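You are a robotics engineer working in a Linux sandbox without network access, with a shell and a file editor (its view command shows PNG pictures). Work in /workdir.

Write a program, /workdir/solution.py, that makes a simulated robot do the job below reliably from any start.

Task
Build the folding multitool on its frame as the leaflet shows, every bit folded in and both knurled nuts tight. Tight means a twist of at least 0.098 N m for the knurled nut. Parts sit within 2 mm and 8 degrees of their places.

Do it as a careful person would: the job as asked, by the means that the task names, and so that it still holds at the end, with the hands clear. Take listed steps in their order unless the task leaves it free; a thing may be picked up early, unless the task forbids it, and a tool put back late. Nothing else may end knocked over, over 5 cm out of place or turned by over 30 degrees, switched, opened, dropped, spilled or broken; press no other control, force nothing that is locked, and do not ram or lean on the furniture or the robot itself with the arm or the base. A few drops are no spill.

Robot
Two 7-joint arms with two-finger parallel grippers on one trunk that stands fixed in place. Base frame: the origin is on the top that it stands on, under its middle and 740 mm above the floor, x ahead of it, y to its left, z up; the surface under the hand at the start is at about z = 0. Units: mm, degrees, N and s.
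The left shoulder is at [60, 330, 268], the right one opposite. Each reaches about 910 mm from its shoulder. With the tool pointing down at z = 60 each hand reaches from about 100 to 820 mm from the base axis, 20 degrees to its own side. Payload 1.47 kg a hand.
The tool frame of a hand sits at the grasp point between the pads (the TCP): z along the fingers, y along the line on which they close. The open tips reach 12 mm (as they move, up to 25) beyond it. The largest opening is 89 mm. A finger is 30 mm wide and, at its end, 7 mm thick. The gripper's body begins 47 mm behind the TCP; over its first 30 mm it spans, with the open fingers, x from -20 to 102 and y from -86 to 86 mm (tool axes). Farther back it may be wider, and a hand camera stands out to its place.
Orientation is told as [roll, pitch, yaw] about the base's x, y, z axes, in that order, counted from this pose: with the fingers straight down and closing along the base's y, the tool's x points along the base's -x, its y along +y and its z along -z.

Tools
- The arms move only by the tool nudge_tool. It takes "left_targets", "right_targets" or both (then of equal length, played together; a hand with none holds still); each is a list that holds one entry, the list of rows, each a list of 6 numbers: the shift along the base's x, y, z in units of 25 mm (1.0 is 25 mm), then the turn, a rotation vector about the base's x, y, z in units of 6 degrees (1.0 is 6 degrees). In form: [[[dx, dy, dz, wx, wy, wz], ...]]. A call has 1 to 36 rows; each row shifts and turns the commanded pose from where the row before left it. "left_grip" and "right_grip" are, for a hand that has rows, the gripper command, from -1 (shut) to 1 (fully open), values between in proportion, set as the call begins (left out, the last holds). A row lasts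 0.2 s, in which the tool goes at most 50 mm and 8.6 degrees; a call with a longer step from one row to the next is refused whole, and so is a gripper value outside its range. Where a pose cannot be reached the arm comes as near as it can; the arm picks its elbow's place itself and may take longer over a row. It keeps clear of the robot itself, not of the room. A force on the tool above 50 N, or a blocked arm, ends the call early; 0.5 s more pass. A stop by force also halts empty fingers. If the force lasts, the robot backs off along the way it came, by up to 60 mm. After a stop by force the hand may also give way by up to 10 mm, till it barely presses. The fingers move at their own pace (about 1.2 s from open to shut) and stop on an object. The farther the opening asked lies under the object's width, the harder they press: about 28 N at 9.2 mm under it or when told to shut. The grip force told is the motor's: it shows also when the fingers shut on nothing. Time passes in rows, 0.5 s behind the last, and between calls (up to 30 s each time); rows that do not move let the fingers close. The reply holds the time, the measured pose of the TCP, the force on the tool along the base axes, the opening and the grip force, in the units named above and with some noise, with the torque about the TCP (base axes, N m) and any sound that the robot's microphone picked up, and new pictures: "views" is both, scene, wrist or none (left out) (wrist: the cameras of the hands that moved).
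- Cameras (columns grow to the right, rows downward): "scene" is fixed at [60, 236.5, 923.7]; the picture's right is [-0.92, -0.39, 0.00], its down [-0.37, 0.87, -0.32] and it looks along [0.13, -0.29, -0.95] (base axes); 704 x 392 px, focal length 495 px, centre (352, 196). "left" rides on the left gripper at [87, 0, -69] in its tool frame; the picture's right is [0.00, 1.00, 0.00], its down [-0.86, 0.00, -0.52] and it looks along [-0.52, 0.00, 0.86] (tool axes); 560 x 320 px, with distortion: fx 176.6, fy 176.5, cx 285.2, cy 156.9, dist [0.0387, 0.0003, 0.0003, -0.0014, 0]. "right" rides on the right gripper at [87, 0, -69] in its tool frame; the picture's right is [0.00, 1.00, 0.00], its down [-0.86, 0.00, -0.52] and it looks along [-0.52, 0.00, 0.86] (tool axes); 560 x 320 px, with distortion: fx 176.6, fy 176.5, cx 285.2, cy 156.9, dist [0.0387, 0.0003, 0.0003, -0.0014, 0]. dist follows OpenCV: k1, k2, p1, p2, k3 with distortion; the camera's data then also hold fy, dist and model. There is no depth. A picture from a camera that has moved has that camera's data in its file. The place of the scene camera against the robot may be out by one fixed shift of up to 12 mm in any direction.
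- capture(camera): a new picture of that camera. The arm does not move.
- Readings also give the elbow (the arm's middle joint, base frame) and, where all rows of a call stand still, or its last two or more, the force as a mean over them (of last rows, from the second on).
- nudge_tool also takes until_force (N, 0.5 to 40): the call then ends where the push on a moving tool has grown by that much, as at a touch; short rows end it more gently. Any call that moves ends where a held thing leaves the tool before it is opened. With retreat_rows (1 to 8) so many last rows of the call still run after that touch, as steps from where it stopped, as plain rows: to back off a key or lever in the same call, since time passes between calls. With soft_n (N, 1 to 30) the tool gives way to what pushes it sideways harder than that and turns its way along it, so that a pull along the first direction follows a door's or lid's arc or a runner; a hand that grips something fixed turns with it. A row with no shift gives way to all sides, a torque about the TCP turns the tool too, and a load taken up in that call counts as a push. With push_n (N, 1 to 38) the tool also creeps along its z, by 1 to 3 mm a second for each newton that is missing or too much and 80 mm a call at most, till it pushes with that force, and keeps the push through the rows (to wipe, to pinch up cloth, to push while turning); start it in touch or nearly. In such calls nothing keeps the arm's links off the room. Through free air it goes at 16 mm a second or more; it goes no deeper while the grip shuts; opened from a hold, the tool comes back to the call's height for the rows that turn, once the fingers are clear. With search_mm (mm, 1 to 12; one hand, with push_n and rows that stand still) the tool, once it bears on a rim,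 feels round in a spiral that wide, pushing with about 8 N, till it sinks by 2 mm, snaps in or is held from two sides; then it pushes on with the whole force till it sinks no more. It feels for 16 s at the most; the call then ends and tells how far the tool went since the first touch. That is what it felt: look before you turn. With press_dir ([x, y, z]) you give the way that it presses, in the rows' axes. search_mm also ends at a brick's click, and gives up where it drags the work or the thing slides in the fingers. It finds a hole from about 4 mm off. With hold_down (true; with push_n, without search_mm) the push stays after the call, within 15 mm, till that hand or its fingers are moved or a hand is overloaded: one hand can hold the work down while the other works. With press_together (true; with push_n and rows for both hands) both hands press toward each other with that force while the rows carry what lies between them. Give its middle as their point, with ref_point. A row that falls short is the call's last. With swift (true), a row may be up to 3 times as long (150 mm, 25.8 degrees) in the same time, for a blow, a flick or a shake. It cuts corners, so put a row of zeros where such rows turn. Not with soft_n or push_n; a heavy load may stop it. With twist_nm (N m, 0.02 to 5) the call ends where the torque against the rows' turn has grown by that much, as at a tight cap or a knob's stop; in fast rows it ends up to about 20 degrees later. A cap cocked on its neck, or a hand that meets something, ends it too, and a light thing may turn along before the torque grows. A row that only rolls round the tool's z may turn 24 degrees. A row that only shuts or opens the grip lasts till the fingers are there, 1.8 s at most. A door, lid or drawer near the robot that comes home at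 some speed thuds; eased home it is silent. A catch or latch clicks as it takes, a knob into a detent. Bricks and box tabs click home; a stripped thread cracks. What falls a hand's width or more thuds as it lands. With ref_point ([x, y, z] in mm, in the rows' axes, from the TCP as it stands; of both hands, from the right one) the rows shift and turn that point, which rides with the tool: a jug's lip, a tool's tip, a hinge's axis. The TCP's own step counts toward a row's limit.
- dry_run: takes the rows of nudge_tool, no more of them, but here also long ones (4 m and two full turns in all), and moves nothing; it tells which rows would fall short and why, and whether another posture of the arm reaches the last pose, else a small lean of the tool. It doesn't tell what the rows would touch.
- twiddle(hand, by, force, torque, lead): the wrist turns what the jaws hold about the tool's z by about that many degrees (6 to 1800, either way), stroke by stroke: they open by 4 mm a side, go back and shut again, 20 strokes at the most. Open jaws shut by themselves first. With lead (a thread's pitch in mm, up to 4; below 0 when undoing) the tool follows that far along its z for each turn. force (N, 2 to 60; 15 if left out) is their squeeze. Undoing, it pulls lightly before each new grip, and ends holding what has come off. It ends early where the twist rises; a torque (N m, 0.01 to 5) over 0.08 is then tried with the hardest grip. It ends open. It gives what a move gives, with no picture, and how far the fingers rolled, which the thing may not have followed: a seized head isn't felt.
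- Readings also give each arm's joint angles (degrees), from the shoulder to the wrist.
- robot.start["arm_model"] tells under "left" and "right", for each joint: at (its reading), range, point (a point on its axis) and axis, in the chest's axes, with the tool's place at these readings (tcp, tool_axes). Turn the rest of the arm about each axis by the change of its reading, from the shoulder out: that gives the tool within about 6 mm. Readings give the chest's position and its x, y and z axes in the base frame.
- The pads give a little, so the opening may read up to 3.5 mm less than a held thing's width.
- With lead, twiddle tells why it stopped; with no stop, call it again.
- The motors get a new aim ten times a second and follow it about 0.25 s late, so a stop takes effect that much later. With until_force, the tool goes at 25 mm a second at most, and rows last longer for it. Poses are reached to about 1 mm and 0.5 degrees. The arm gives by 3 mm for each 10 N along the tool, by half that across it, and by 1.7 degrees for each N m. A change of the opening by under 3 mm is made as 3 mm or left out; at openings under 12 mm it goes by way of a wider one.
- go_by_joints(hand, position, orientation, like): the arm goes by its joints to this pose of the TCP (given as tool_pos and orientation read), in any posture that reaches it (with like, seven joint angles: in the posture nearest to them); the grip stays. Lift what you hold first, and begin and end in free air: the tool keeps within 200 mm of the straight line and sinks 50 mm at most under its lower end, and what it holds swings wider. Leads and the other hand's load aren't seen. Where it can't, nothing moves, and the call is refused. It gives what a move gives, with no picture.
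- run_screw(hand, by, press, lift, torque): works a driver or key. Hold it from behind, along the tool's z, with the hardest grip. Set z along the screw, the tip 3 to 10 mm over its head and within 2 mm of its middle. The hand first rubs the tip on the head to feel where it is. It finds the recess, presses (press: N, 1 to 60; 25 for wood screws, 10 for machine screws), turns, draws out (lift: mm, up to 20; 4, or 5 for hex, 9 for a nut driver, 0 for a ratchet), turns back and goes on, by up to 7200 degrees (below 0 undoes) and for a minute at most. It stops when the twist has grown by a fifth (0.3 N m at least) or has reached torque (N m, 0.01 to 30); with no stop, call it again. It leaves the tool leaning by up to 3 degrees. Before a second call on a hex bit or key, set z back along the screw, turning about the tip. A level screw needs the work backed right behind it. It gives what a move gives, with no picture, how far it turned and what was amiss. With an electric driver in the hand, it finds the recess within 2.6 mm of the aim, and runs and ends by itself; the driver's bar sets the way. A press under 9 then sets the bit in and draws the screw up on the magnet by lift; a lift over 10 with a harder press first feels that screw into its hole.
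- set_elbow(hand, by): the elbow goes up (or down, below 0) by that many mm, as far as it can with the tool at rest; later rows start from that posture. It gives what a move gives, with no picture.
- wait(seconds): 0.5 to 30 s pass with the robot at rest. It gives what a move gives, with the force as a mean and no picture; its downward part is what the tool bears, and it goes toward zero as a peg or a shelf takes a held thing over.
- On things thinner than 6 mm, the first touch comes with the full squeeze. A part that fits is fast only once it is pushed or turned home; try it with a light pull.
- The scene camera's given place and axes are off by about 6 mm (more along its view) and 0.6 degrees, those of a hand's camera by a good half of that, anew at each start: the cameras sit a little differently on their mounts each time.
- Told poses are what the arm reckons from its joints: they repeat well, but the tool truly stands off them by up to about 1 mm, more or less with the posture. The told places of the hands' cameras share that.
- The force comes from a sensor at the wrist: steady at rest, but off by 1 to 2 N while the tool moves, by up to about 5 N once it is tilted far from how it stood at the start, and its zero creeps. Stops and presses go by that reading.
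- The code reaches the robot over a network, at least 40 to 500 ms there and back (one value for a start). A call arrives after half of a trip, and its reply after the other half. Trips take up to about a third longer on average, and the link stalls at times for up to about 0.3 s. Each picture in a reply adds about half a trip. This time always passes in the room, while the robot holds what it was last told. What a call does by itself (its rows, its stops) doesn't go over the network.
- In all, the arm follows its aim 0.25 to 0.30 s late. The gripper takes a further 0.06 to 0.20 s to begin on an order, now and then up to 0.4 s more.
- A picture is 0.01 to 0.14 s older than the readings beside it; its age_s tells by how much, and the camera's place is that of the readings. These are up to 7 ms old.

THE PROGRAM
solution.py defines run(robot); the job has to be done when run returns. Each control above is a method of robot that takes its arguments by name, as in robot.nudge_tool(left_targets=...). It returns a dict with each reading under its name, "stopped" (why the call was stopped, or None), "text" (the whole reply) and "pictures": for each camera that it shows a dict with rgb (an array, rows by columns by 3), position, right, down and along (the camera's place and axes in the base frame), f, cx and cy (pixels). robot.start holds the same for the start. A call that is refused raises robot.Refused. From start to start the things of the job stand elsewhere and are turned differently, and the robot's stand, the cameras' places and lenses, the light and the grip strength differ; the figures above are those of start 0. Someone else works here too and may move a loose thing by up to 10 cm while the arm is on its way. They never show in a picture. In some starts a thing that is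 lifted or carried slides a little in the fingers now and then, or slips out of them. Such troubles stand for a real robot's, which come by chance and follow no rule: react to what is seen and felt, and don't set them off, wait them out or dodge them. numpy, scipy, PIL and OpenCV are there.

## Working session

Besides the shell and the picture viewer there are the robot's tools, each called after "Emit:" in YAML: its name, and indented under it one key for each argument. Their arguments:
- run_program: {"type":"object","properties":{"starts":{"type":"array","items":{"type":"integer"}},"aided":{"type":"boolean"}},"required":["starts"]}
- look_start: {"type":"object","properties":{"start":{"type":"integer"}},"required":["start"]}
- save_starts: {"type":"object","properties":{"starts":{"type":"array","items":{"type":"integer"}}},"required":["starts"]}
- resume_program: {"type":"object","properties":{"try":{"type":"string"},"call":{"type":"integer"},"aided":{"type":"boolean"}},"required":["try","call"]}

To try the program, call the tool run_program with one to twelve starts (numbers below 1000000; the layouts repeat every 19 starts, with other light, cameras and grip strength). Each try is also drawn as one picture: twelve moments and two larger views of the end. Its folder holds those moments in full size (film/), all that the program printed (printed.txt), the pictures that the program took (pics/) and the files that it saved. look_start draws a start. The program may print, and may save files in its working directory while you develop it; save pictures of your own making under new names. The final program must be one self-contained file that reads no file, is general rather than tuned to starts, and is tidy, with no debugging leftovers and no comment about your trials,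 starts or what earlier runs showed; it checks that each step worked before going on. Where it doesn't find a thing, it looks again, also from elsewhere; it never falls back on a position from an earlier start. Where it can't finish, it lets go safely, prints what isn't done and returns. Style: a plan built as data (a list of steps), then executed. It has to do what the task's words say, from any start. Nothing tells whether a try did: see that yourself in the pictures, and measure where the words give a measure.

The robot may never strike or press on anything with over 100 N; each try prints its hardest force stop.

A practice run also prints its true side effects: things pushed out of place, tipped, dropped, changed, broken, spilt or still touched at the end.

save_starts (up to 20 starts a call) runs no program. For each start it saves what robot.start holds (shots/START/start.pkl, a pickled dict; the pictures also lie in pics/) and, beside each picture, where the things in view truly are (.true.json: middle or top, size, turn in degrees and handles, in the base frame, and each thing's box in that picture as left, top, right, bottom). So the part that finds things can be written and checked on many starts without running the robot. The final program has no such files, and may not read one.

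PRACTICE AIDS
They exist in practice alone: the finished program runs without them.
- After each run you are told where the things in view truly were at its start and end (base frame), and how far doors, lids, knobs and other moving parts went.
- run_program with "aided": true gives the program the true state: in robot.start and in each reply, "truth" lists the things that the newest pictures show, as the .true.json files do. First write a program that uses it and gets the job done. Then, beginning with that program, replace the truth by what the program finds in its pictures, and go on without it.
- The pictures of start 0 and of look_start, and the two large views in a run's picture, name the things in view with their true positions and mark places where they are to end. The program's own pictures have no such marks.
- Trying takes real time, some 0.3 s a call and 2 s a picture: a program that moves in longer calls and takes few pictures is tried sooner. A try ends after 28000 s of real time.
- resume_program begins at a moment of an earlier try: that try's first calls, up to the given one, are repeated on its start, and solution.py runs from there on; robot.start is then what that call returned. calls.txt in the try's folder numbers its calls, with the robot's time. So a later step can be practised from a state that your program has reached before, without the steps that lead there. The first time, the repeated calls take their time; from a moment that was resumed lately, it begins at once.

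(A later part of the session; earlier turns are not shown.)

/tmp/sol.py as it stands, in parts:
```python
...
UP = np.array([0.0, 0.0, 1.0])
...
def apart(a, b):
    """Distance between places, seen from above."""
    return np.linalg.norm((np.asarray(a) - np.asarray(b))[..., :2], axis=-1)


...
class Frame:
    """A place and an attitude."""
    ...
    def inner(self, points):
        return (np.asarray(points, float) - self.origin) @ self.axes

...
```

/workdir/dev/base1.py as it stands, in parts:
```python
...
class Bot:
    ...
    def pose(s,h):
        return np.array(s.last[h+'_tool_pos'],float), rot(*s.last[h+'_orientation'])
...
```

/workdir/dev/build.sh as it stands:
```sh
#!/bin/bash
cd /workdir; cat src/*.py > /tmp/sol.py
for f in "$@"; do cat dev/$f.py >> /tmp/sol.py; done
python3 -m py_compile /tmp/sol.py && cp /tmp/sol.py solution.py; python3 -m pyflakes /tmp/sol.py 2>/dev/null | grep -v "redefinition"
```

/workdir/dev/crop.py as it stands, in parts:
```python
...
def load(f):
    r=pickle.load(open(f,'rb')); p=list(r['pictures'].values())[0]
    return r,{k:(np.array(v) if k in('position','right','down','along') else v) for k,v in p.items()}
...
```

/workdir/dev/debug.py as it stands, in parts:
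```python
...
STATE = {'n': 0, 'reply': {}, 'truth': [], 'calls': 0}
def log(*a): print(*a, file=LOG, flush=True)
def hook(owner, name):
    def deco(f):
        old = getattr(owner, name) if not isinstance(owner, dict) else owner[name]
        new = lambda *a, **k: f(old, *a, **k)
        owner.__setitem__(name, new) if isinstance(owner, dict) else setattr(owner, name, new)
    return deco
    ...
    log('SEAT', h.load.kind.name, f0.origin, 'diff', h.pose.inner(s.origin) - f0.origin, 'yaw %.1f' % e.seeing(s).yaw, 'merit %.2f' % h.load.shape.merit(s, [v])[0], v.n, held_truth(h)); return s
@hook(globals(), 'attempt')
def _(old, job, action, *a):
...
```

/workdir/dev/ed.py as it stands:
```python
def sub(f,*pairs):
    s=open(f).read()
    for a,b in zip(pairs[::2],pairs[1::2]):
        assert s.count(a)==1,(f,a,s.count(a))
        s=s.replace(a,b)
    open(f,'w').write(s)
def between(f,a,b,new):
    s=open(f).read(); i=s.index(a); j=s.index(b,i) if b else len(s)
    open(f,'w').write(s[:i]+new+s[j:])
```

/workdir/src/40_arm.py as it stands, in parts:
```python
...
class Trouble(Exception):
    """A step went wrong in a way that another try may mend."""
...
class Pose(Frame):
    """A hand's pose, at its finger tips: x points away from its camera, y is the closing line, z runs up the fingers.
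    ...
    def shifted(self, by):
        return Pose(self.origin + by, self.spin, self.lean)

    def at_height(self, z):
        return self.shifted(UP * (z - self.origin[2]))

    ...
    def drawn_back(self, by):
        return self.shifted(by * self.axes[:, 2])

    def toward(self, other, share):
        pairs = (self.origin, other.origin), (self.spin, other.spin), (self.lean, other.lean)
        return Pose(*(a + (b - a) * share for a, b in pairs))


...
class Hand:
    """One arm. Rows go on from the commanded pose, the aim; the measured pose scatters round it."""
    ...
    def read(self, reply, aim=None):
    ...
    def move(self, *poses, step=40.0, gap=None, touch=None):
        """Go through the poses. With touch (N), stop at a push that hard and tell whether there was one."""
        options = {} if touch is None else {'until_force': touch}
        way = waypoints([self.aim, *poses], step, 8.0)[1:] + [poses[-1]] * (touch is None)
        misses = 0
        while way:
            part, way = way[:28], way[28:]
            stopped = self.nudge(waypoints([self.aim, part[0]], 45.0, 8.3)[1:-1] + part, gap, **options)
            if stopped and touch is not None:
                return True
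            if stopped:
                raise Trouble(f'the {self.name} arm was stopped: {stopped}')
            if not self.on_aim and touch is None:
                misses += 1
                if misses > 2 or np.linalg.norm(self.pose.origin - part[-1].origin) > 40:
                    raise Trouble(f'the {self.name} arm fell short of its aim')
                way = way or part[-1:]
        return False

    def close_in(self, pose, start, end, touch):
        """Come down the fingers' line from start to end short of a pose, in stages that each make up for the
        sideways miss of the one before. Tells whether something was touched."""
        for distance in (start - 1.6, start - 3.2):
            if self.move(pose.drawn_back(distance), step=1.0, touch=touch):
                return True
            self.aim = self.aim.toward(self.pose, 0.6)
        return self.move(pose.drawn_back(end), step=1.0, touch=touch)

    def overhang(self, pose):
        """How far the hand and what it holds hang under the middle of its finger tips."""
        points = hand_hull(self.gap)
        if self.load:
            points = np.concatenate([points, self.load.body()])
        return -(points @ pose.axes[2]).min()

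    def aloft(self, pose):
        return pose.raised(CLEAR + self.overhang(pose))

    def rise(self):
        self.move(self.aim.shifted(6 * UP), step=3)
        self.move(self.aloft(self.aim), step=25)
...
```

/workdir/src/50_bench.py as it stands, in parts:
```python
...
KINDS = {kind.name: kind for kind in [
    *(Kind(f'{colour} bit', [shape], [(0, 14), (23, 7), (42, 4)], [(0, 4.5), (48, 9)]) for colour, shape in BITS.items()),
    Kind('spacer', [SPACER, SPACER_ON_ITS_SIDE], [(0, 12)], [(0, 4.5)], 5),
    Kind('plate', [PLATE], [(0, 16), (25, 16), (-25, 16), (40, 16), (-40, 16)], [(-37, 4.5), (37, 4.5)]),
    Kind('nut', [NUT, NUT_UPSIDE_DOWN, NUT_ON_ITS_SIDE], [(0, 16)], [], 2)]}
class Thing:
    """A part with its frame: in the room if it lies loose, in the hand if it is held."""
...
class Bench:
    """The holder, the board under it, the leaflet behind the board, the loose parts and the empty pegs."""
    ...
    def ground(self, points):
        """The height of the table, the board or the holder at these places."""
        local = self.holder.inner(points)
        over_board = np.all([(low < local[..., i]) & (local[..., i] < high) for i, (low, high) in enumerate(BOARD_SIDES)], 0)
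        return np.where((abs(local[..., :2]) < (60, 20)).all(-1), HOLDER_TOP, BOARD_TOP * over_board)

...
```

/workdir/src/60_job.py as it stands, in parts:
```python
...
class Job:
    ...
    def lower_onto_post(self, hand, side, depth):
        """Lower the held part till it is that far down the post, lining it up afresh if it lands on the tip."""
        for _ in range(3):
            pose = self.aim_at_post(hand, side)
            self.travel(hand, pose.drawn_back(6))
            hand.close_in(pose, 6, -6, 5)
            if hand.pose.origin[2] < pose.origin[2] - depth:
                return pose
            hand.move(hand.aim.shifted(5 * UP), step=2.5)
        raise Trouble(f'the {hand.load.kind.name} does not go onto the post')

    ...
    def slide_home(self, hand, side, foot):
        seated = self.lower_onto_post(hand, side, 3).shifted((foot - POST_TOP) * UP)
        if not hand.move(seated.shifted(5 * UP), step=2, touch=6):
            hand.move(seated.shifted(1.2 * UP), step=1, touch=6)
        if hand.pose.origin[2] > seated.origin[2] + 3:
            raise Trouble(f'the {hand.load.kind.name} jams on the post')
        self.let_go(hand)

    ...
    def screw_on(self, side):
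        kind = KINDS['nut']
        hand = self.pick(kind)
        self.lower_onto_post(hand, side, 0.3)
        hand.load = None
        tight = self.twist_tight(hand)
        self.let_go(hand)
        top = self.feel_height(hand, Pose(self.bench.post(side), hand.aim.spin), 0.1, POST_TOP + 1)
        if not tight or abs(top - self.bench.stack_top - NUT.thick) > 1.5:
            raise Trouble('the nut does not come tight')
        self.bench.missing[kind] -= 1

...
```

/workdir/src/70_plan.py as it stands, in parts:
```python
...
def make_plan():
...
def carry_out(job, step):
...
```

```bash
cd /workdir; awk '/== thread purple/{c++} c>=1' runs/021_start3/log.txt | grep -v NOREACH | cut -c1-140 | sed -n '14,48p'; echo; grep -B14 "TROUBLE the spacer jams" runs/021_start3/log.txt | cut -c1-140
```

```text
    l t365 [360.3 188.9  21.3] 89.6 [-0.  -0.1] F [-0.2, 0.2, 0.2] M [-0.04, -0.04, 0.0] g 25.2 
    l t366 [360.3 189.   20.7] 89.6 [-0.3  0.2] F [-0.2, 0.2, 0.4] M [-0.03, -0.03, 0.0] g 13.7 
    l t368 [360.  189.1  24. ] 89.5 [-0.3  0.3] F [-0.2, -0.2, 0.0] M [0.02, -0.02, -0.01] g 13.7 
    l t369 [360.2 188.8  29.6] 89.6 [-0.3  0.2] F [-0.2, 0.2, -0.1] M [-0.02, -0.03, -0.01] g 13.7 
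    l t370 [360.  188.6  76.8] 89.6 [-0.3  0.2] F [-0.1, 0.2, 0.1] M [-0.03, -0.01, -0.01] g 13.7 
    l t375 [259.  -80.8  75.5] 269.9 [0. 0.] F [-0.1, 0.0, 0.3] M [-0.01, -0.02, -0.01] g 13.7 
  view 47
POST -1 [259.69   7.47  65.  ] off [ 0.   -0.03] merit 0.84 47
SEAT purple bit [-0.37  0.    5.3 ] diff [ 0.07  0.16 -0.  ] yaw 0.2 merit 0.65 47 TRUEDIFF [0.1 0.1 0.7] t0
    l t378 [258.4   6.9  71.2] 269.8 [ 0.1 -0.1] F [0.1, 0.1, 0.2] M [-0.01, 0.01, 0.0] g 13.7 
    l t379 [258.4   6.5  69.7] 269.8 [0. 0.] F [-0.2, 0.1, 0.4] M [-0.01, -0.03, -0.01] g 13.7 
    l t380 [260.1   6.5  67.4] 269.8 [-0.  -0.1] F [-0.1, 0.0, 0.1] M [0.0, -0.01, 0.0] g 13.7 
    l t382 [260.3   6.3  64.5] 269.9 [ 0.1 -0. ] F [-0.1, 0.2, 0.9] M [-0.02, -0.03, -0.01] g 13.7 stopped in row 6 (left hand): the force o
    l t383 [259.8   6.8  69.6] 269.8 [ 0.1 -0.1] F [-0.1, 0.0, 0.2] M [0.0, -0.01, -0.01] g 13.7 
    l t385 [259.  -79.7  76.1] 269.9 [-0.  -0.1] F [0.1, 0.2, 0.2] M [-0.02, 0.01, -0.01] g 13.7 
  view 48
POST -1 [259.37   7.49  65.  ] off [-0.32 -0.01] merit 0.89 48
SEAT purple bit [-0.37  0.    5.3 ] diff [-0.    0.25 -0.  ] yaw 0.5 merit 0.64 48 TRUEDIFF [0.2 0.2 0.1] t0
    l t387 [258.9   8.1  70.6] 269.3 [-0.2  0.3] F [0.1, 0.1, 0.4] M [-0.02, 0.01, 0.0] g 13.7 
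    l t388 [259.    7.2  69.1] 269.3 [-0.3  0.3] F [-0.1, 0.1, 0.4] M [-0.02, -0.02, -0.01] g 13.7 
    l t389 [259.4   7.4  67. ] 269.3 [ 0.1 -0.1] F [0.1, 0.2, 0.1] M [-0.04, 0.01, -0.01] g 13.7 
    l t391 [259.9   7.4  63.6] 269.3 [ 0.1 -0.1] F [-0.4, 0.5, 0.1] M [0.02, -0.03, 0.0] g 13.7 stopped in row 7 (left hand): the force on t
    l t392 [259.2   7.1  68.8] 269.3 [ 0.1 -0.1] F [-0.1, 0.2, 0.2] M [-0.03, -0.02, 0.0] g 13.7 
    l t394 [258.4 -80.   76.8] 269.3 [ 0.1 -0.1] F [-0.2, 0.3, 0.5] M [-0.05, -0.02, 0.0] g 13.7 
  view 49
POST -1 [259.63   7.41  65.  ] off [-0.05 -0.09] merit 0.82 49
SEAT purple bit [-0.37  0.    5.3 ] diff [0.02 0.3  0.  ] yaw 0.9 merit 0.63 49 TRUEDIFF [0.9 1.  0.4] t0
    l t396 [260.    7.7  71.1] 268.3 [-0.  -0.2] F [-0.3, -0.3, 0.1] M [0.05, -0.05, -0.01] g 13.7 
    l t398 [260.    7.3  69.4] 268.3 [-0.1 -0.2] F [-0.2, -0.2, 0.2] M [0.04, -0.03, -0.01] g 13.7 
    l t398 [259.3   6.6  67.2] 268.3 [-0.1 -0.2] F [-0.2, 0.2, 0.3] M [-0.03, -0.03, -0.01] g 13.7 
    l t400 [259.5   7.   64.1] 268.3 [0.  0.5] F [-0.4, 0.5, 0.8] M [0.01, -0.05, -0.01] g 13.7 stopped in row 5 (left hand): the force on t
    l t401 [259.4   7.   69.2] 268.3 [-0.1  0.5] F [-0.1, 0.0, 0.2] M [0.0, -0.01, -0.01] g 13.7 
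TROUBLE the purple bit does not go onto the post
== recover the purple bit does not go onto the post
    l t403 [259.3   7.2  75.5] 268.3 [-0.1  0.5] F [-0.1, 0.3, 0.0] M [-0.04, -0.02, -0.01] g 13.7 

    r t294 [ 242.8 -110.1   20.6] -90.0 [0. 0.] F [-0.4, -0.1, 0.2] M [0.01, -0.05, 0.01] g 12.0 
    r t295 [ 243.3 -109.7   23.6] -90.0 [0. 0.] F [-0.2, -0.3, 0.5] M [0.03, -0.03, 0.0] g 12.0 
    r t296 [ 243.2 -109.8   29.8] -90.0 [0. 0.] F [-0.1, -0.3, -0.1] M [0.04, -0.02, 0.02] g 12.0 
    r t298 [ 243.4 -110.2   76.2] -90.0 [0. 0.] F [-0.2, -0.2, -0.2] M [0.03, -0.04, 0.01] g 12.0 
    r t299 [260.4 -79.   75.6] -90.0 [0. 0.] F [-0.3, -0.3, -0.2] M [0.05, -0.05, 0.01] g 12.0 
  view 41
POST -1 [259.86   8.52  65.  ] off [0.18 1.02] merit 0.83 41
SEAT spacer [0.14 0.   5.4 ] diff [-0.28  0.26  0.  ] yaw 0.0 merit 0.61 41 TRUEDIFF [-0.1 -0.4  0.5] t1
    r t301 [259.7   8.8  70.3] -90.0 [0. 0.] F [-0.5, -0.2, 0.0] M [0.03, -0.07, 0.01] g 12.0 
    r t302 [259.9   8.5  69.4] -90.0 [0. 0.] F [-0.4, -0.2, 0.2] M [0.04, -0.07, 0.02] g 12.0 
    r t303 [259.8   8.7  67.2] -90.0 [0. 0.] F [-0.3, -0.1, 0.0] M [0.01, -0.05, 0.01] g 12.0 
    r t306 [259.9   8.4  58.5] -90.0 [0. 0.] F [-0.4, -0.2, -0.1] M [0.02, -0.06, 0.01] g 12.0 
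ON spacer miss [ 0.04 -0.26 -6.1 ]
    r t307 [260.    8.6  57.6] -90.0 [0. 0.] F [-0.1, -0.5, 0.1] M [0.04, -0.03, 0.0] g 12.0 stopped in row 3 (right hand): the force on the
TROUBLE the spacer jams on the post
```

```bash
cd /workdir; python3 - <<'E'
import sys; sys.path.insert(0,'dev')
from ed import *
between('src/40_arm.py',"    def close_in(","    def overhang(",'''    def close_in(self, pose, start, end, touch):
        """Come down the fingers' line from start to end short of a pose. The first stretch is repeated, making up
        for its sideways miss, till it runs true. Tells whether something was touched."""
        for _ in range(5):
            if self.move(pose.drawn_back(start), pose.drawn_back(start - 3.5), step=1.2, touch=touch):
                return True
            if apart(pose.inner(self.pose.origin), 0) < 0.4:
                break
            self.aim = self.aim.toward(self.pose, 0.6)
        return self.move(self.aim.drawn_back(end - pose.inner(self.aim.origin)[2]), step=1.0, touch=touch)

    def work_down(self, z, step=1.0):
        """Go straight down to a height, giving way after each touch and going on as long as that gains ground."""
        stalls = 0
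        while stalls < 2:
            before = self.pose.origin[2]
            if before < z + 0.5 or not self.move(self.aim.at_height(z), step=step, touch=8):
                return
            stalls = stalls + 1 if self.pose.origin[2] > before - 0.4 else 0

''')
sub('src/60_job.py',"""            hand.close_in(pose, 6, -6, 5)
""","""            if hand.close_in(pose, 6, -5, 5) and hand.pose.origin[2] < pose.origin[2] + 0.3:
                hand.work_down(pose.origin[2] - 5)
""","""        if not hand.move(seated.shifted(5 * UP), step=2, touch=6):
            hand.move(seated.shifted(1.2 * UP), step=1, touch=6)
""","""        hand.work_down(seated.origin[2] + 5, 1.6)
        hand.work_down(seated.origin[2] + 1.2)
""","self.lower_onto_post(hand, side, 0.3)","self.lower_onto_post(hand, side, 0.6)")
E
dev/build.sh debug
```

```text
(no output)
```

Emit:
run_program:
  starts: [3,4]
  aided: true

```text
start 3: the program ran to its end; ended at 262 s after 229 calls; force stops 0; side effects: none; picture: runs/022_start3/film.png
truly, at the start (base frame, mm): blue hex bit middle [305.0, 263.0, 24.0], turned -90.0 degrees; green star bit middle [250.0, 163.0, 24.0], turned -90.0 degrees; red hex bit middle [195.0, 263.0, 24.0], turned -90.0 degrees; purple cross bit middle [360.0, 163.0, 24.0], turned -90.0 degrees; brass spacer middle [243.0, -65.0, 24.0], turned -90.0 degrees; orange hex bit middle [250.0, 263.0, 24.0], turned -90.0 degrees; brass spacer middle [243.0, -110.0, 24.0], turned -90.0 degrees; black side plate middle [355.0, -115.0, 23.0], turned -90.0 degrees; knurled nut middle [218.0, 86.0, 14.0], turned 39.0 degrees; knurled nut middle [115.0, -81.0, 5.0], turned 18.0 degrees; multitool leaflet middle [543.0, 70.0, 133.0], turned -88.0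 degrees; multitool frame middle [260.0, 45.0, 45.0], turned -90.0 degrees; multitool job board middle [285.0, 45.0, 14.0], turned -90.0 degrees
truly, at the end (base frame, mm): blue hex bit middle [260.0, 56.0, 32.0], turned -90.0 degrees; brass spacer middle [260.0, 82.0, 37.0], turned -90.0 degrees; green star bit middle [260.0, 35.0, 37.0], turned 90.0 degrees; brass spacer middle [195.0, -110.0, 24.0], turned -90.0 degrees; red hex bit middle [195.0, 263.0, 24.0], turned -90.0 degrees; brass spacer middle [195.0, -155.0, 24.0], turned -90.0 degrees; purple cross bit middle [360.0, 163.0, 24.0], turned -90.0 degrees; brass spacer middle [260.0, 8.0, 32.0], turned -91.0 degrees; black side plate middle [355.0, -115.0, 23.0], turned -90.0 degrees; knurled nut middle [218.0, 86.0, 14.0], turned 39.0 degrees; knurled nut middle [115.0, -81.0, 5.0], turned 18.0 degrees; multitool frame middle [260.0, 45.0, 45.0], turned -90.0 degrees; multitool job board middle [285.0, 45.0, 14.0], turned -90.0 degrees; multitool leaflet middle [543.0, 70.0, 133.0], turned -88.0 degrees
put the red bit on the left post: the left arm fell short of its aim
   ~^^^^^^^^^^^^^^
  File "solution.py", line 1359, in _
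    t = old(job, action, *a)
  File "solution.py", line 1249, in attempt
    action(job, *arguments)
    ~~~~~~^^^^^^^^^^^^^^^^^
  File "solution.py", line 1223, in recover
    self.let_go(hand)
    ~~~~~~~~~~~^^^^^^
  File "solution.py", line 1286, in <lambda>
    new = lambda *a, **k: f(old, *a, **k)
                          ~^^^^^^^^^^^^^^
  File "solution.py", line 1349, in _
    log('LETGO', h.load.kind.name, 'foot %.1f' % h.pose.carrying(h.load.frame).outer(-h.load.shape.thick * UP)[2], 'F', STATE['reply'][h.name + '_wrist_force']); old(j, h)
                 ^^^^^^^^^^^
AttributeError: 'NoneType' object has no attribute 'kind'

start 4: the program ran to its end; ended at 574 s after 527 calls; force stops 0; side effects: tool bit blue is still touched; tool bit green is still touched; tool bit red is still touched; tool bit purple is still touched; picture: runs/022_start4/film.png
truly, at the start (base frame, mm): blue hex bit middle [355.0, 164.0, 24.0], turned -90.0 degrees; brass spacer middle [245.0, -165.0, 24.0], turned -90.0 degrees; green star bit middle [300.0, 64.0, 24.0], turned -90.0 degrees; brass spacer middle [245.0, -210.0, 24.0], turned -90.0 degrees; red hex bit middle [245.0, 163.0, 24.0], turned -90.0 degrees; brass spacer middle [245.0, -255.0, 24.0], turned -90.0 degrees; purple cross bit middle [410.0, 64.0, 24.0], turned -90.0 degrees; brass spacer middle [293.0, -165.0, 24.0], turned -90.0 degrees; orange hex bit middle [300.0, 164.0, 24.0], turned -90.0 degrees; brass spacer middle [293.0, -210.0, 24.0], turned -90.0 degrees; black side plate middle [405.0, -215.0, 23.0], turned -90.0 degrees; knurled nut middle [176.0, 40.0, 5.0], turned -53.0 degrees; knurled nut middle [432.0, -294.0, 14.0], turned 58.0 degrees; multitool frame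 middle [310.0, -55.0, 45.0], turned -90.0 degrees; multitool job board middle [335.0, -55.0, 14.0], turned -90.0 degrees; multitool leaflet middle [589.0, -85.0, 133.0], turned -89.0 degrees
truly, at the end (base frame, mm): orange hex bit middle [310.0, -45.0, 52.0], turned -90.0 degrees; black side plate middle [405.0, -215.0, 23.0], turned -90.0 degrees; knurled nut middle [176.0, 40.0, 5.0], turned -53.0 degrees; knurled nut middle [432.0, -294.0, 14.0], turned 58.0 degrees; multitool frame middle [310.0, -55.0, 45.0], turned -90.0 degrees; multitool job board middle [335.0, -55.0, 14.0], turned -90.0 degrees; multitool leaflet middle [589.0, -85.0, 133.0], turned -89.0 degrees
   ~^^^^^^^^^^^^^^
  File "solution.py", line 1359, in _
    t = old(job, action, *a)
  File "solution.py", line 1249, in attempt
    action(job, *arguments)
    ~~~~~~^^^^^^^^^^^^^^^^^
  File "solution.py", line 1185, in fold_in
    self.let_go(hand)
    ~~~~~~~~~~~^^^^^^
  File "solution.py", line 1286, in <lambda>
    new = lambda *a, **k: f(old, *a, **k)
                          ~^^^^^^^^^^^^^^
  File "solution.py", line 1349, in _
    log('LETGO', h.load.kind.name, 'foot %.1f' % h.pose.carrying(h.load.frame).outer(-h.load.shape.thick * UP)[2], 'F', STATE['reply'][h.name + '_wrist_force']); old(j, h)
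                 ^^^^^^^^^^^
AttributeError: 'NoneType' object has no attribute 'kind'
```

```bash
cd /workdir; sed -i "s/^    log('LETGO', h.load.kind.name/    h.load and log('LETGO', h.load.kind.name/; s/\['_wrist_force'\]); old/XX/" dev/debug.py; grep -n "LETGO" dev/debug.py | cut -c1-260; grep -B12 "TROUBLE the left arm fell" runs/022_start3/log.txt | cut -c1-250; grep -A16 "== fold_in" runs/022_start4/log.txt | cut -c1-140; grep -E "^(ON|LETGO|SEAT)" runs/022_start4/log.txt | cut -c1-130; grep -c "stopped" runs/022_start4/log.txt; grep -n "" runs/022_start4/calls.txt | tail -12
```

```text
75:    h.load and log('LETGO', h.load.kind.name, 'foot %.1f' % h.pose.carrying(h.load.frame).outer(-h.load.shape.thick * UP)[2], 'F', STATE['reply'][h.name + '_wrist_force']); old(j, h)
  NOREACH right 5 [194. 290.  14.] -270 right hand would fall short: row 10 (row 10: the arm would meet the other arm; short by 29.0 mm and 0.0 degrees; no clear posture reaches the last pose from here; it does with the tool turned by [0.0, 15.0, 0.0
  NOREACH right 5 [194. 290.  14.] -270 right hand would fall short: row 17 (row 17: the arm would meet the robot's body; short by 10.0 mm and 0.0 degrees; no clear posture reaches the last pose from here; it does with the tool turned by [0.0, 15.0, 
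  NOREACH right 3 [194. 290.  14.] -90 right hand would fall short: row 4 (row 4: the arm would meet the robot's body; short by 10.0 mm and 0.0 degrees; no clear posture reaches the last pose from here; it does with the tool turned by [0.0, 15.0, 0.0
  NOREACH right 5 [194. 290.  14.] -90 right hand would fall short: row 7 (row 7: the arm would meet the robot's body; short by 10.0 mm and 0.0 degrees; no clear posture reaches the last pose from here; it does with the tool turned by [0.0, 15.0, 0.0
  NOREACH right 5 [194. 290.  14.] -90 right hand would fall short: row 6 (row 6: the arm would meet the robot's body; short by 10.0 mm and 0.0 degrees; no clear posture reaches the last pose from here; it does with the tool turned by [0.0, 15.0, 0.0
  NOREACH right 5 [194. 290.  14.] -90 right hand would fall short: row 13 (row 13: the arm would meet the robot's body; short by 10.0 mm and 0.0 degrees; no clear posture reaches the last pose from here; it does with the tool turned by [0.0, 15.0, 0
    r t256 [ 330.5 -469.6  170.2] -135.4 [ 0.1 -0. ] F [-0.2, 0.0, 0.0] M [0.0, -0.04, 0.0] g 20.8 
    r t258 [ 330.8 -469.5  170.2] -135.4 [ 0.1 -0. ] F [-0.2, 0.0, 0.2] M [0.0, -0.04, 0.01] g 20.8 
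GRASP left [193.31 289.65  14.54] 90 lean 9 gap 25 cost 9.9 True
    l t260 [196.1 350.7  78.1] 90.1 [0.1 0.3] F [-0.1, 0.1, 0.2] M [-0.01, -0.02, -0.01] g 25.2 
    l t261 [196.  351.   78.1] 90.2 [0.1 0.4] F [-0.2, 0.2, 0.3] M [-0.02, -0.02, -0.01] g 25.2 
    l t262 [196.  350.9  78.1] 90.2 [0.1 0.4] F [-0.1, 0.1, 0.2] M [-0.01, -0.02, -0.01] g 25.2 
TROUBLE the left arm fell short of its aim
== fold_in
    l t563 [310.5  -3.7  75.5] 90.4 [ 0.1 -0.2] F [-0.5, -0.8, 0.3] M [0.13, -0.08, 0.02] g 20.5 
  view 55
POST -1 [310.06 -92.37  65.  ] off [-0.05 -1.22] merit 0.92 55
    l t565 [309.1  69.3  75.9] 90.2 [-0.2  0.3] F [-0.3, -0.7, 0.4] M [0.12, -0.06, 0.02] g 20.5 
  view 56
POST 1 [310.33 -18.58  65.  ] off [0.47 0.17] merit 0.93 56
    l t568 [310.2 -55.3  59.3] 89.8 [-0.1  0. ] F [-0.1, -0.6, 0.5] M [0.1, -0.03, 0.02] g 45.5 
    l t572 [310.7 -55.6  31.3] 89.8 [-0.1  0. ] F [-0.1, -0.7, 0.5] M [0.11, -0.03, 0.01] g 45.5 
    l t574 [310.4 -55.5  31.3] 89.8 [-0.1  0. ] F [0.1, -0.8, 0.5] M [0.13, -0.03, 0.02] g 4.4 
Traceback (most recent call last):
  File "solution.py", line 1364, in _
    try: old(robot)
         ~~~^^^^^^^
  File "solution.py", line 1270, in run
    if not carry_out(job, step):
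           ~~~~~~~~~^^^^^^^^^^^
SEAT blue bit [-0.22  0.    5.4 ] diff [ 0.58  0.55 -0.  ] yaw 0.2 merit 0.69 27 TRUEDIFF [ 0.3 -0.3  0.5] t1
ON blue bit miss [-0.17 -0.54 -4.8 ]
LETGO blue bit foot 30.5 F [-0.2, -0.3, -0.3]
SEAT spacer [-0.3  0.   5.8] diff [0.04 0.44 0.  ] yaw -0.0 merit 0.61 30 TRUEDIFF [0.1 1.5 0.7] t1
ON spacer miss [ 0.03  0.52 -4.7 ]
LETGO spacer foot 30.7 F [-0.2, 0.4, -0.4]
SEAT green bit [0.33 0.   6.5 ] diff [0.05 0.01 0.  ] yaw -2.7 merit 0.71 33 TRUEDIFF [ 0.7 -0.7 -0.1] t0
ON green bit miss [-0.43  0.9  -4.7 ]
LETGO green bit foot 34.8 F [-0.2, -0.4, 0.0]
SEAT spacer [0.02 0.   5.4 ] diff [-0.42  0.51  0.  ] yaw -0.0 merit 0.59 36 TRUEDIFF [-0.3  1.4  0.8] t1
ON spacer miss [ 0.15  0.08 -5.  ]
LETGO spacer foot 34.7 F [0.1, 0.3, -0.2]
SEAT red bit [0.04 0.   5.9 ] diff [-0.14  0.66 -0.  ] yaw 0.4 merit 0.75 39 TRUEDIFF [ 0.6  0.8 -0.3] t0
ON red bit miss [-0.08  0.04 -5.  ]
LETGO red bit foot 40.0 F [0.0, -0.5, 0.3]
SEAT spacer [-0.02  0.    6.  ] diff [-0.16  0.28 -0.  ] yaw -0.0 merit 0.57 42 TRUEDIFF [0.4 1.6 0.9] t0
ON spacer miss [ 0.28  0.22 -4.5 ]
LETGO spacer foot 40.2 F [0.5, 0.4, -0.1]
SEAT purple bit [-0.04  0.    5.4 ] diff [-0.25  0.31 -0.  ] yaw -0.5 merit 0.68 45 TRUEDIFF [ 0.1  0.2 -0. ] t1
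ON purple bit miss [-0.04  0.01 -3.8 ]
LETGO purple bit foot 45.5 F [-0.4, 0.0, 0.4]
SEAT spacer [0.19 0.   5.7 ] diff [-0.64  0.44  0.  ] yaw 0.0 merit 0.59 48 TRUEDIFF [-0.9  1.5  0.9] t0
ON spacer miss [ 0.44 -0.13 -4.9 ]
LETGO spacer foot 45.5 F [0.8, 0.3, -0.2]
SEAT orange bit [-0.06  0.    6.1 ] diff [-0.15  0.5   0.  ] yaw 0.4 merit 0.77 51 TRUEDIFF [ 1.  -0.3  0.5] t1
ON orange bit miss [-0.11 -0.37 -5.3 ]
LETGO orange bit foot 50.4 F [-0.3, -0.2, 0.9]
SEAT spacer [-0.22  0.    5.5 ] diff [-0.51  0.99 -0.  ] yaw -0.0 merit 0.58 54 TRUEDIFF [-0.2 -0.5  0.3] t1
ON spacer miss [ 0.13  0.04 -5.  ]
LETGO spacer foot 50.2 F [-0.5, -0.5, 0.4]
5
516:516 560.1 s nudge_tool
517:517 561.2 s nudge_tool
518:518 561.4 s dry_run
519:519 562.9 s nudge_tool
520:520 563.0 s capture
521:521 563.3 s dry_run
522:522 564.8 s nudge_tool
523:523 564.9 s capture
524:524 565.2 s dry_run
525:525 567.9 s nudge_tool
526:526 571.6 s nudge_tool
527:527 573.5 s nudge_tool
```

```bash
cd /workdir; python3 - <<'E'
import sys; sys.path.insert(0,'dev')
from ed import *
sub('src/40_arm.py',"""                misses += 1
                if misses > 2 or np.linalg.norm(self.pose.origin - part[-1].origin) > 40:
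                    raise Trouble(f'the {self.name} arm fell short of its aim')
                way = way or part[-1:]
""","""                misses += 1
                if np.linalg.norm(self.pose.origin - part[-1].origin) > (40 if misses < 3 else 8):
                    raise Trouble(f'the {self.name} arm fell short of its aim')
                way = way or part[-1:] * (misses < 3)
""","""            if apart(pose.inner(self.pose.origin), 0) < 0.4:
                break
            self.aim = self.aim.toward(self.pose, 0.6)
""","""            miss = apart(pose.inner(self.pose.origin), 0)
            if miss < 0.4:
                break
            self.aim = self.aim.toward(self.pose, 0.6)
        if miss > 2:
            raise Trouble(f'the {self.name} arm does not get into line')
""")
s=open('dev/debug.py').read()
s=s.replace("@hook(globals(), 'attempt')",'''def dump_state(job, index):
    b = job.bench
    S = dict(t=STATE['reply'].get('t'), index=index, active=job.active and job.active.name,
             hands=[(h.name, h.mount, h.board_colour, (h.camera.origin, h.camera.axes), (h.aim.origin, h.aim.spin, h.aim.lean), h.gap) for h in job.hands],
             holder=b.holder and (b.holder.origin, b.holder.axes), top=b.stack_top, pegs=b.pegs, missing={k.name: n for k, n in b.missing.items()},
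             loose=[(t.kind.name, t.frame.origin, t.frame.axes, t.score, t.kind.shapes.index(t.shape)) for t in b.loose])
    pickle.dump(S, open('state%02d.pkl' % index, 'wb'))
@hook(globals(), 'carry_out')
def _(old, job, step):
    STATE['index'] = STATE.get('index', -1) + 1; dump_state(job, STATE['index']); return old(job, step)
@hook(globals(), 'attempt')''')
open('dev/debug.py','w').write(s)
open('dev/resume.py','w').write('''import sys,pickle,base64,subprocess
run,index=sys.argv[1],int(sys.argv[2]); f=f'/workdir/runs/{run}/state{index:02d}.pkl'
S=pickle.load(open(f,'rb'))
calls=[l.split() for l in open(f'/workdir/runs/{run}/calls.txt') if l[0].isdigit()]
n=min(calls,key=lambda c:abs(float(c[1])-S['t'])+0.01*(c[3] in('dry_run','capture')))
open('/workdir/dev/resumed.py','w').write(f"""
import base64
SAVED = pickle.loads(base64.b64decode({base64.b64encode(pickle.dumps(S))!r}))
def restore(robot):
    job = Job.__new__(Job); job.robot, job.bench, job.hands = robot, Bench(), []; STATE['job'] = job; b = job.bench
    for name, mount, colour, cam, aim, gap in SAVED['hands']:
        h = Hand.__new__(Hand); h.robot, h.name, h.side, h.mount, h.board_colour, h.load = robot, name, 1 if name == 'left' else -1, mount, colour, None
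        h.camera, h.aim, h.pose, h.gap, h.readings, h.on_aim = Frame(*cam), Pose(*aim), Pose(*aim), gap, 1, True; job.hands.append(h)
    job.active = next((h for h in job.hands if h.name == SAVED['active']), None)
    b.holder, b.stack_top, b.pegs = Frame(*SAVED['holder']), SAVED['top'], SAVED['pegs']
    b.missing = {{KINDS[k]: n for k, n in SAVED['missing'].items()}}
    b.loose = [Thing(KINDS[k], Frame(o, a), s, KINDS[k].shapes[i]) for k, o, a, s, i in SAVED['loose']]
    STATE['index'] = SAVED['index'] - 1
    return job
def run(robot):
    job = restore(robot)
    try:
        for step in make_plan()[SAVED['index']:]:
            if not carry_out(job, step): print('FAILED', step.words); break
    except Exception: log(traceback.format_exc()); print(traceback.format_exc()[-500:])
""")
subprocess.run(['/workdir/dev/build.sh','debug','resumed',*sys.argv[3:]]); print('call',n)
''')
E
dev/build.sh debug
```

```text
(no output)
```

Emit:
run_program:
  starts: [3,4]
  aided: true

```text
start 3: the program ran to its end; ended at 1674 s after 1026 calls; force stops 0; side effects: none; picture: runs/023_start3/film.png
truly, at the start (base frame, mm): blue hex bit middle [305.0, 263.0, 24.0], turned -90.0 degrees; green star bit middle [250.0, 163.0, 24.0], turned -90.0 degrees; red hex bit middle [195.0, 263.0, 24.0], turned -90.0 degrees; purple cross bit middle [360.0, 163.0, 24.0], turned -90.0 degrees; brass spacer middle [243.0, -65.0, 24.0], turned -90.0 degrees; orange hex bit middle [250.0, 263.0, 24.0], turned -90.0 degrees; brass spacer middle [243.0, -110.0, 24.0], turned -90.0 degrees; black side plate middle [355.0, -115.0, 23.0], turned -90.0 degrees; knurled nut middle [218.0, 86.0, 14.0], turned 39.0 degrees; knurled nut middle [115.0, -81.0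, 5.0], turned 18.0 degrees; multitool leaflet middle [543.0, 70.0, 133.0], turned -88.0 degrees; multitool frame middle [260.0, 45.0, 45.0], turned -90.0 degrees; multitool job board middle [285.0, 45.0, 14.0], turned -90.0 degrees
truly, at the end (base frame, mm): blue hex bit middle [260.0, 56.0, 31.0], turned -91.0 degrees; red hex bit middle [259.0, 56.0, 42.0], turned -91.0 degrees; black side plate middle [260.0, 45.0, 57.0], turned -90.0 degrees; knurled nut middle [260.0, 82.0, 64.0], turned -107.0 degrees; knurled nut middle [260.0, 8.0, 64.0], turned 150.0 degrees
put the side plate on both posts: the plate does not go onto the post
screw a nut onto the right post: the controller broke the call off; the robot may have moved
screw a nut onto the right post: the nut is not where it was seen
screw a nut onto the right post: the nut is not where it was seen
screw a nut onto the right post: the nut is not where it was seen
screw a nut onto the right post: the nut is not where it was seen
screw a nut onto the right post: the nut is not where it was seen
screw a nut onto the right post: the nut is not where it was seen
screw a nut onto the right post: the nut is not where it was seen
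Not done: screw a nut onto the right post; take the hands away

start 4: the program ran to its end; ended at 1164 s after 747 calls; force stops 0; side effects: none; picture: runs/023_start4/film.png
truly, at the start (base frame, mm): blue hex bit middle [355.0, 164.0, 24.0], turned -90.0 degrees; brass spacer middle [245.0, -165.0, 24.0], turned -90.0 degrees; green star bit middle [300.0, 64.0, 24.0], turned -90.0 degrees; brass spacer middle [245.0, -210.0, 24.0], turned -90.0 degrees; red hex bit middle [245.0, 163.0, 24.0], turned -90.0 degrees; brass spacer middle [245.0, -255.0, 24.0], turned -90.0 degrees; purple cross bit middle [410.0, 64.0, 24.0], turned -90.0 degrees; brass spacer middle [293.0, -165.0, 24.0], turned -90.0 degrees; orange hex bit middle [300.0, 164.0, 24.0], turned -90.0 degrees; brass spacer middle [293.0, -210.0, 24.0], turned -90.0 degrees; black side plate middle [405.0, -215.0, 23.0], turned -90.0 degrees; knurled nut middle [176.0, 40.0, 5.0], turned -53.0 degrees; knurled nut middle [432.0, -294.0, 14.0], turned 58.0 degrees; multitool frame middle [310.0, -55.0, 45.0], turned -90.0 degrees; multitool job board middle [335.0, -55.0, 14.0], turned -90.0 degrees; multitool leaflet middle [589.0, -85.0, 133.0], turned -89.0 degrees
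truly, at the end (base frame, mm): blue hex bit middle [310.0, -44.0, 32.0], turned -90.0 degrees; orange hex bit middle [310.0, -44.0, 52.0], turned -89.0 degrees; black side plate middle [310.0, -55.0, 57.0], turned -90.0 degrees; knurled nut middle [310.0, -18.0, 64.0], turned -109.0 degrees; knurled nut middle [310.0, -92.0, 64.0], turned 8.0 degrees; multitool frame middle [310.0, -55.0, 45.0], turned -90.0 degrees
The multitool is built and both nuts are tight.
```

```bash
cd /workdir; awk '/== screw_on/{c++} c>=1' runs/023_start4/log.txt | grep -vE "NOREACH|  view" | grep -E "^[A-Z=]|stopped|rolled|twist" | cut -c1-210; echo ------; awk '/== thread plate/{c++} c>=1' runs/023_start3/log.txt | grep -vE "NOREACH|  view" | grep -E "^[A-Z=]|stopped|rolled|twist" | cut -c1-190 | head -64
```

```text
== screw_on 1
GRASP right [178.49  41.26   6.  ] -180 lean 0 gap 27 cost 4.6 True
MEAS nut 1 True 1.88 [175.21  38.3   10.5 ] y0.0 t0.0 [61, 62] TRUE [176.0, 40.0, 5.0] y-53.0 t180
GRASP right [181.16  44.27  13.09] -135 lean 55 gap 27 cost 10.1 False
MEAS nut 1 True 1.89 [175.27  38.49  10.5 ] y0.0 t0.0 [63, 64] TRUE [176.0, 40.0, 5.0] y-53.0 t180
GRASP right [181.22  44.46  13.09] -135 lean 55 gap 27 cost 7.1 False
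LETGO nut foot 20.3 F [1.2, -0.4, -0.8]
GRASP right [401.34 -50.95  10.5 ] -135 lean 0 gap 27 cost 4.3 True
MEAS nut 2 True 1.61 [399.92 -52.02  24.8 ] y-145.8 t0.0 [65, 66] TRUE [399.0, -53.0, 17.0] y-45.0 t90
GRASP right [391.65 -57.65  13.4 ] 34 lean 0 gap 27 cost 13.5 False
MEAS nut 2 True 1.70 [399.82 -50.95  24.8 ] y-135.3 t0.0 [67, 68] TRUE [399.0, -53.0, 17.0] y-45.0 t90
GRASP right [392.71 -57.98  13.4 ] 45 lean 0 gap 27 cost 13.6 False
LETGO nut foot 11.9 F [3.7, -1.3, 0.5]
GRASP right [404.16 -59.96  10.5 ] -105 lean 0 gap 27 cost 3.8 True
MEAS nut 0 True 1.85 [400.81 -58.51  19.5 ] y0.0 t0.0 [69, 70] TRUE [403.0, -58.0, 14.0] y-118.0 t0
GRASP right [400.81 -58.51  10.5 ] -105 lean 0 gap 27 cost 1.8 True
POST 1 [308.12 -18.63  65.  ] off [-0.15  0.99] merit 0.92 71
SEAT nut [0.11 0.   8.  ] diff [-0.62  0.36 -0.  ] yaw 0.0 merit 0.56 71 TRUEDIFF [-1.2  1.6  1. ] t0
    r t772 [308.2 -18.7  64.8] -90.1 [ 0.1 -0.1] F [0.9, 0.0, 0.6] M [-0.01, 0.22, -0.01] g 15.2 stopped in row 8 (right hand): the force on the tool changed by as much as was asked; the 
ON nut miss [ 0.57  0.32 -2.9 ]
    r t814 [308.6 -17.2  62.4] -269.9 [ 0.5 -0.2] F [0.9, 0.1, -0.1] M [-0.01, 0.14, -0.01] g 24.0  fingers rolled: 720.0
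    r t864 [308.7 -18.3  60.9] -270.3 [ 1.  -0.2] F [0.8, 0.0, -0.5] M [0.01, 0.13, 0.0] g 24.0  fingers rolled: 720.0
    r t914 [308.6 -17.7  58.2] -270.6 [ 1.3 -0.2] F [1.1, 0.0, -0.2] M [0.0, 0.17, 0.0] g 24.0  fingers rolled: 720.0
    r t927 [308.6 -18.   58.2] -304.0 [ 1.  -0.5] F [1.1, -0.1, -0.3] M [0.02, 0.16, -0.01] g 23.1 the twist at the wrist rose to the torque asked for fingers rolled: 21.0
FELT 67.20007676351185
== screw_on -1
GRASP right [ 432.07 -294.65    9.8 ] -90 lean 0 gap 27 cost 16.5 False
MEAS nut 0 True 1.85 [ 430.75 -293.21   19.5 ] y0.0 t0.0 [72, 73] TRUE [432.0, -294.0, 14.0] y58.0 t0
GRASP right [ 430.75 -293.21   10.5 ] -90 lean 0 gap 27 cost -0.1 True
POST -1 [309.23 -91.36  65.  ] off [0.82 0.66] merit 0.76 74
SEAT nut [-0.05  0.    9.1 ] diff [-0.12  0.5   0.  ] yaw 0.0 merit 0.24 74 TRUEDIFF [-0.3  1.5  0. ] t0
    r t983 [309.4 -91.9  64.6] -89.8 [ 0.  -0.2] F [1.0, 0.1, 0.2] M [-0.05, 0.17, 0.0] g 15.2 stopped in row 8 (right hand): the force on the tool changed by as much as was asked; the 
    r t985 [309.5 -91.9  64.6] -89.8 [-0.1 -0.1] F [1.0, 0.2, 0.3] M [-0.05, 0.15, -0.01] g 15.2 stopped in row 4 (right hand): the force on the tool changed by as much as was asked; the 
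    r t986 [309.6 -91.9  64.6] -89.8 [-0.1 -0.1] F [0.8, 0.3, 0.3] M [-0.06, 0.16, 0.0] g 15.2 stopped in row 4 (right hand): the force on the tool changed by as much as was asked; the 
ON nut miss [ 0.41 -0.54 -1.8 ]
    r t1027 [308.6 -92.8  62.2] -270.2 [-0.2  0.2] F [1.0, 0.1, -0.2] M [-0.01, 0.15, 0.0] g 24.4  fingers rolled: 720.0
    r t1078 [308.8 -92.1  60.5] -270.5 [0.2 0.9] F [1.2, -0.1, 0.1] M [0.02, 0.18, -0.01] g 24.4  fingers rolled: 720.0
    r t1128 [308.9 -92.7  58.5] -270.9 [-0.4  1.1] F [1.0, 0.0, 0.0] M [0.0, 0.14, 0.01] g 24.4  fingers rolled: 720.0
    r t1142 [309.  -92.7  58.4] -311.7 [-0.3  1.1] F [1.1, 0.2, 0.1] M [-0.02, 0.16, 0.0] g 24.4 the twist at the wrist rose to the torque asked for fingers rolled: 35.0
FELT 67.90019190857498
== withdraw
------
== thread plate 0 5
GRASP right [ 355.29 -115.15   15.5 ] -90 lean 0 gap 27 cost 2.2 True
MEAS plate 0 True 1.53 [ 354.69 -115.49   25.  ] y90.2 t0.0 [56, 57] TRUE [355.0, -115.0, 23.0] y-90.0 t0
GRASP right [ 354.69 -115.49   20.5 ] -90 lean 0 gap 27 cost -0.8 True
POST 1 [259.35  82.26  65.  ] off [-0.39  0.79] merit 0.85 58
SEAT plate [0.73 0.   4.7 ] diff [-1.45  0.62  0.  ] yaw 0.8 merit 0.41 58 TRUEDIFF [-1.   0.1 -0.1] t0
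POST -1 [260.08   8.76  65.  ] off [0.42 1.29] merit 0.86 59
SEAT plate [0.73 0.   4.7 ] diff [-1.59  0.53  0.  ] yaw 0.6 merit 0.49 59 TRUEDIFF [-0.8  0.1  0.1] t0
    r t531 [259.9  45.9  63.9] -89.7 [ 0.  -0.2] F [0.0, -0.6, 1.2] M [0.04, 0.0, 0.02] g 16.0 stopped in row 6 (right hand): the force on the tool changed by as much as was asked; the 
    r t533 [260.3  46.   63.9] -89.7 [ 0.  -0.2] F [-0.4, -0.8, 1.7] M [0.03, -0.03, 0.02] g 16.0 stopped in row 5 (right hand): the force on the tool changed by as much as was asked; the 
    r t534 [260.5  45.9  64. ] -89.7 [ 0.  -0.2] F [-0.5, -1.0, 1.4] M [0.02, -0.04, 0.03] g 16.0 stopped in row 5 (right hand): the force on the tool changed by as much as was asked; the 
POST 1 [259.36  82.62  65.  ] off [-0.38  1.15] merit 0.87 60
SEAT plate [0.73 0.   4.7 ] diff [-1.46  0.64 -0.  ] yaw 0.7 merit 0.45 60 TRUEDIFF [-1.   0.2  0.1] t0
POST -1 [260.08   8.85  65.  ] off [0.43 1.38] merit 0.87 61
SEAT plate [0.73 0.   4.7 ] diff [-1.57  0.56 -0.  ] yaw 0.6 merit 0.49 61 TRUEDIFF [-0.4  0.3  0.3] t0
    r t545 [260.   47.1  64.5] -89.2 [-0.   0.2] F [0.0, -0.7, 1.5] M [0.08, 0.02, 0.03] g 16.0 stopped in row 6 (right hand): the force on the tool changed by as much as was asked; the 
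    r t546 [260.   47.2  64.5] -89.2 [-0.   0.1] F [-0.1, -0.6, 1.2] M [0.1, -0.01, 0.02] g 16.0 stopped in row 5 (right hand): the force on the tool changed by as much as was asked; the 
    r t548 [260.   47.   64.5] -89.2 [-0.   0.1] F [0.0, -0.6, 1.3] M [0.09, -0.02, 0.0] g 16.0 stopped in row 5 (right hand): the force on the tool changed by as much as was asked; the 
POST 1 [259.73  82.59  65.  ] off [-0.01  1.12] merit 0.89 62
SEAT plate [0.73 0.   4.7 ] diff [-1.47  0.65  0.  ] yaw 0.7 merit 0.44 62 TRUEDIFF [-0.4  0.3  0.3] t0
POST -1 [260.41   8.24  65.  ] off [0.76 0.77] merit 0.91 63
SEAT plate [0.73 0.   4.7 ] diff [-1.49  0.61 -0.  ] yaw 0.6 merit 0.51 63 TRUEDIFF [-0.4  0.5  0.2] t1
    r t560 [260.4  46.2  64. ] -89.6 [-0.3 -0.2] F [-0.1, -1.5, 1.5] M [0.07, 0.01, 0.02] g 16.0 stopped in row 6 (right hand): the force on the tool changed by as much as was asked; the 
    r t562 [260.6  46.3  64.1] -89.6 [-0.2 -0.2] F [-0.4, -1.4, 1.9] M [0.08, 0.01, 0.03] g 16.0 stopped in row 5 (right hand): the force on the tool changed by as much as was asked; the 
    r t563 [260.7  46.2  64. ] -89.6 [ 0.  -0.1] F [-0.2, -1.7, 2.0] M [0.15, 0.0, 0.01] g 16.0 stopped in row 4 (right hand): the force on the tool changed by as much as was asked; the 
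TROUBLE the plate does not go onto the post
== recover the plate does not go onto the post
LETGO plate foot 10.5 F [-0.1, -0.6, 0.6]
== thread plate 0 5
GRASP right [349.96  44.06  10.2 ] -135 lean 0 gap 27 cost 5.8 True
MEAS plate 0 True 1.68 [350.83  44.94  13.  ] y45.3 t0.0 [64, 65] TRUE [350.0, 45.0, 11.0] y-135.0 t0
GRASP right [350.83  44.94  10.2 ] -135 lean 0 gap 27 cost 2.8 True
POST 1 [259.75  82.59  65.  ] off [0.01 1.12] merit 0.88 66
SEAT plate [-0.31  0.    3.7 ] diff [-0.34  0.52 -0.  ] yaw 0.1 merit 0.42 66 TRUEDIFF [ 1.   0.5 -0.6] t0
POST -1 [260.25   8.84  65.  ] off [0.59 1.37] merit 0.89 67
SEAT plate [-0.31  0.    3.7 ] diff [-0.28  0.44  0.  ] yaw -0.1 merit 0.51 67 TRUEDIFF [ 0.8  0.5 -0.8] t0
ON plate miss [ 0.09  0.05 -4.6 ]
LETGO plate foot 55.3 F [-0.4, -0.6, 0.8]
== screw_on 1
GRASP left [216.39  84.95   9.8 ] -0 lean 0 gap 27 cost 18.2 False
MEAS nut 0 True 1.80 [217.69  85.79  19.5 ] y0.0 t0.0 [68, 69] TRUE [218.0, 86.0, 14.0] y39.0 t0
GRASP left [217.69  85.79  10.5 ] -0 lean 0 gap 27 cost 0.6 True
POST 1 [260.26  81.97  65.  ] off [0.52 0.5 ] merit 0.95 70
SEAT nut [ 0.19  0.   10.  ] diff [-0.38 -0.22  0.  ] yaw -0.0 merit 0.20 70 TRUEDIFF [ 0.9 -0.3  0.2] t0
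    l t648 [260.1  81.8  64. ] 90.1 [-0.1 -0.1] F [-0.3, 0.1, 0.9] M [-0.02, -0.01, -0.02] g 15.1 stopped in row 8 (left hand): the force on the tool changed by as much as was asked; the c
    l t650 [260.4  81.8  64. ] 90.1 [-0.1 -0.1] F [-0.4, 0.2, 1.3] M [-0.01, -0.03, -0.01] g 15.1 stopped in row 4 (left hand): the force on the tool changed by as much as was asked; the c
    l t651 [260.4  81.8  64. ] 90.1 [-0.1 -0.2] F [-0.2, -0.3, 1.2] M [0.0, -0.06, -0.01] g 15.1 stopped in row 4 (left hand): the force on the tool changed by as much as was asked; the c
ON nut miss [ 0.13 -0.02 -1.5 ]
    l t699 [259.8  82.2  61.4] 89.9 [0.1 0.2] F [-0.2, 0.0, 0.4] M [0.0, 0.0, -0.02] g 24.4  fingers rolled: 720.0
    l t748 [259.5  81.7  59.2] 89.4 [0.3 0.4] F [-0.4, 0.0, 0.7] M [0.0, -0.04, -0.01] g 24.4  fingers rolled: 720.0
    l t798 [259.5  81.4  59. ] 89.1 [0.6 0.2] F [-0.3, 0.1, 0.7] M [-0.02, -0.03, -0.02] g 24.4  fingers rolled: 720.0
    l t861 [260.6  81.6  58.5] 77.5 [1.  0.6] F [-0.3, -0.2, 0.4] M [0.02, -0.03, -0.02] g 24.4  fingers rolled: 720.0
    l t904 [260.8  81.2  58.8] 94.6 [0.9 0.6] F [-0.2, -0.2, 0.4] M [0.02, -0.02, -0.02] g 23.5 the twist at the wrist rose to the torque asked for fingers rolled: 115.0
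    l t915 [259.6  81.4  68.4] 94.6 [ 0.1 -0.1] F [-0.4, 0.0, 0.9] M [0.01, -0.01, -0.02] g 0.0 stopped in row 7 (left hand): the force on the tool changed by as much as was asked; the c
FELT 68.40007676351185
== screw_on -1
GRASP right [118.49 -80.39   6.  ] -90 lean 0 gap 27 cost 2.8 True
MEAS nut 0 True 1.79 [114.65 -80.91  10.5 ] y0.0 t0.0 [71, 72] TRUE [115.0, -81.0, 5.0] y18.0 t0
GRASP right [114.65 -80.91   1.5 ] -90 lean 0 gap 27 cost -1.3 True
POST -1 [260.68   7.77  65.  ] off [1.02 0.3 ] merit 0.95 73
SEAT nut [-0.15  0.    9.4 ] diff [-0.65  0.53 -0.  ] yaw 0.0 merit 0.43 73 TRUEDIFF [-0.4  0.4  0.1] t0
    r t947 [260.3   7.8  64.6] -89.8 [0.1 0.1] F [0.0, -0.6, 0.6] M [0.09, 0.01, 0.02] g 15.1 stopped in row 6 (right hand): the force on the tool changed by as much as was asked; the 
    r t948 [260.4   7.8  64.6] -89.8 [0.1 0.1] F [-0.2, -1.1, 0.7] M [0.1, 0.0, 0.02] g 15.1 stopped in row 3 (right hand): the force on the tool changed by as much as was asked; the 
    r t949 [260.5   7.7  64.6] -89.8 [0.1 0.1] F [-0.4, -1.2, 0.8] M [0.09, -0.01, 0.02] g 15.1 stopped in row 3 (right hand): the force on the tool changed by as much as was asked; the 
```

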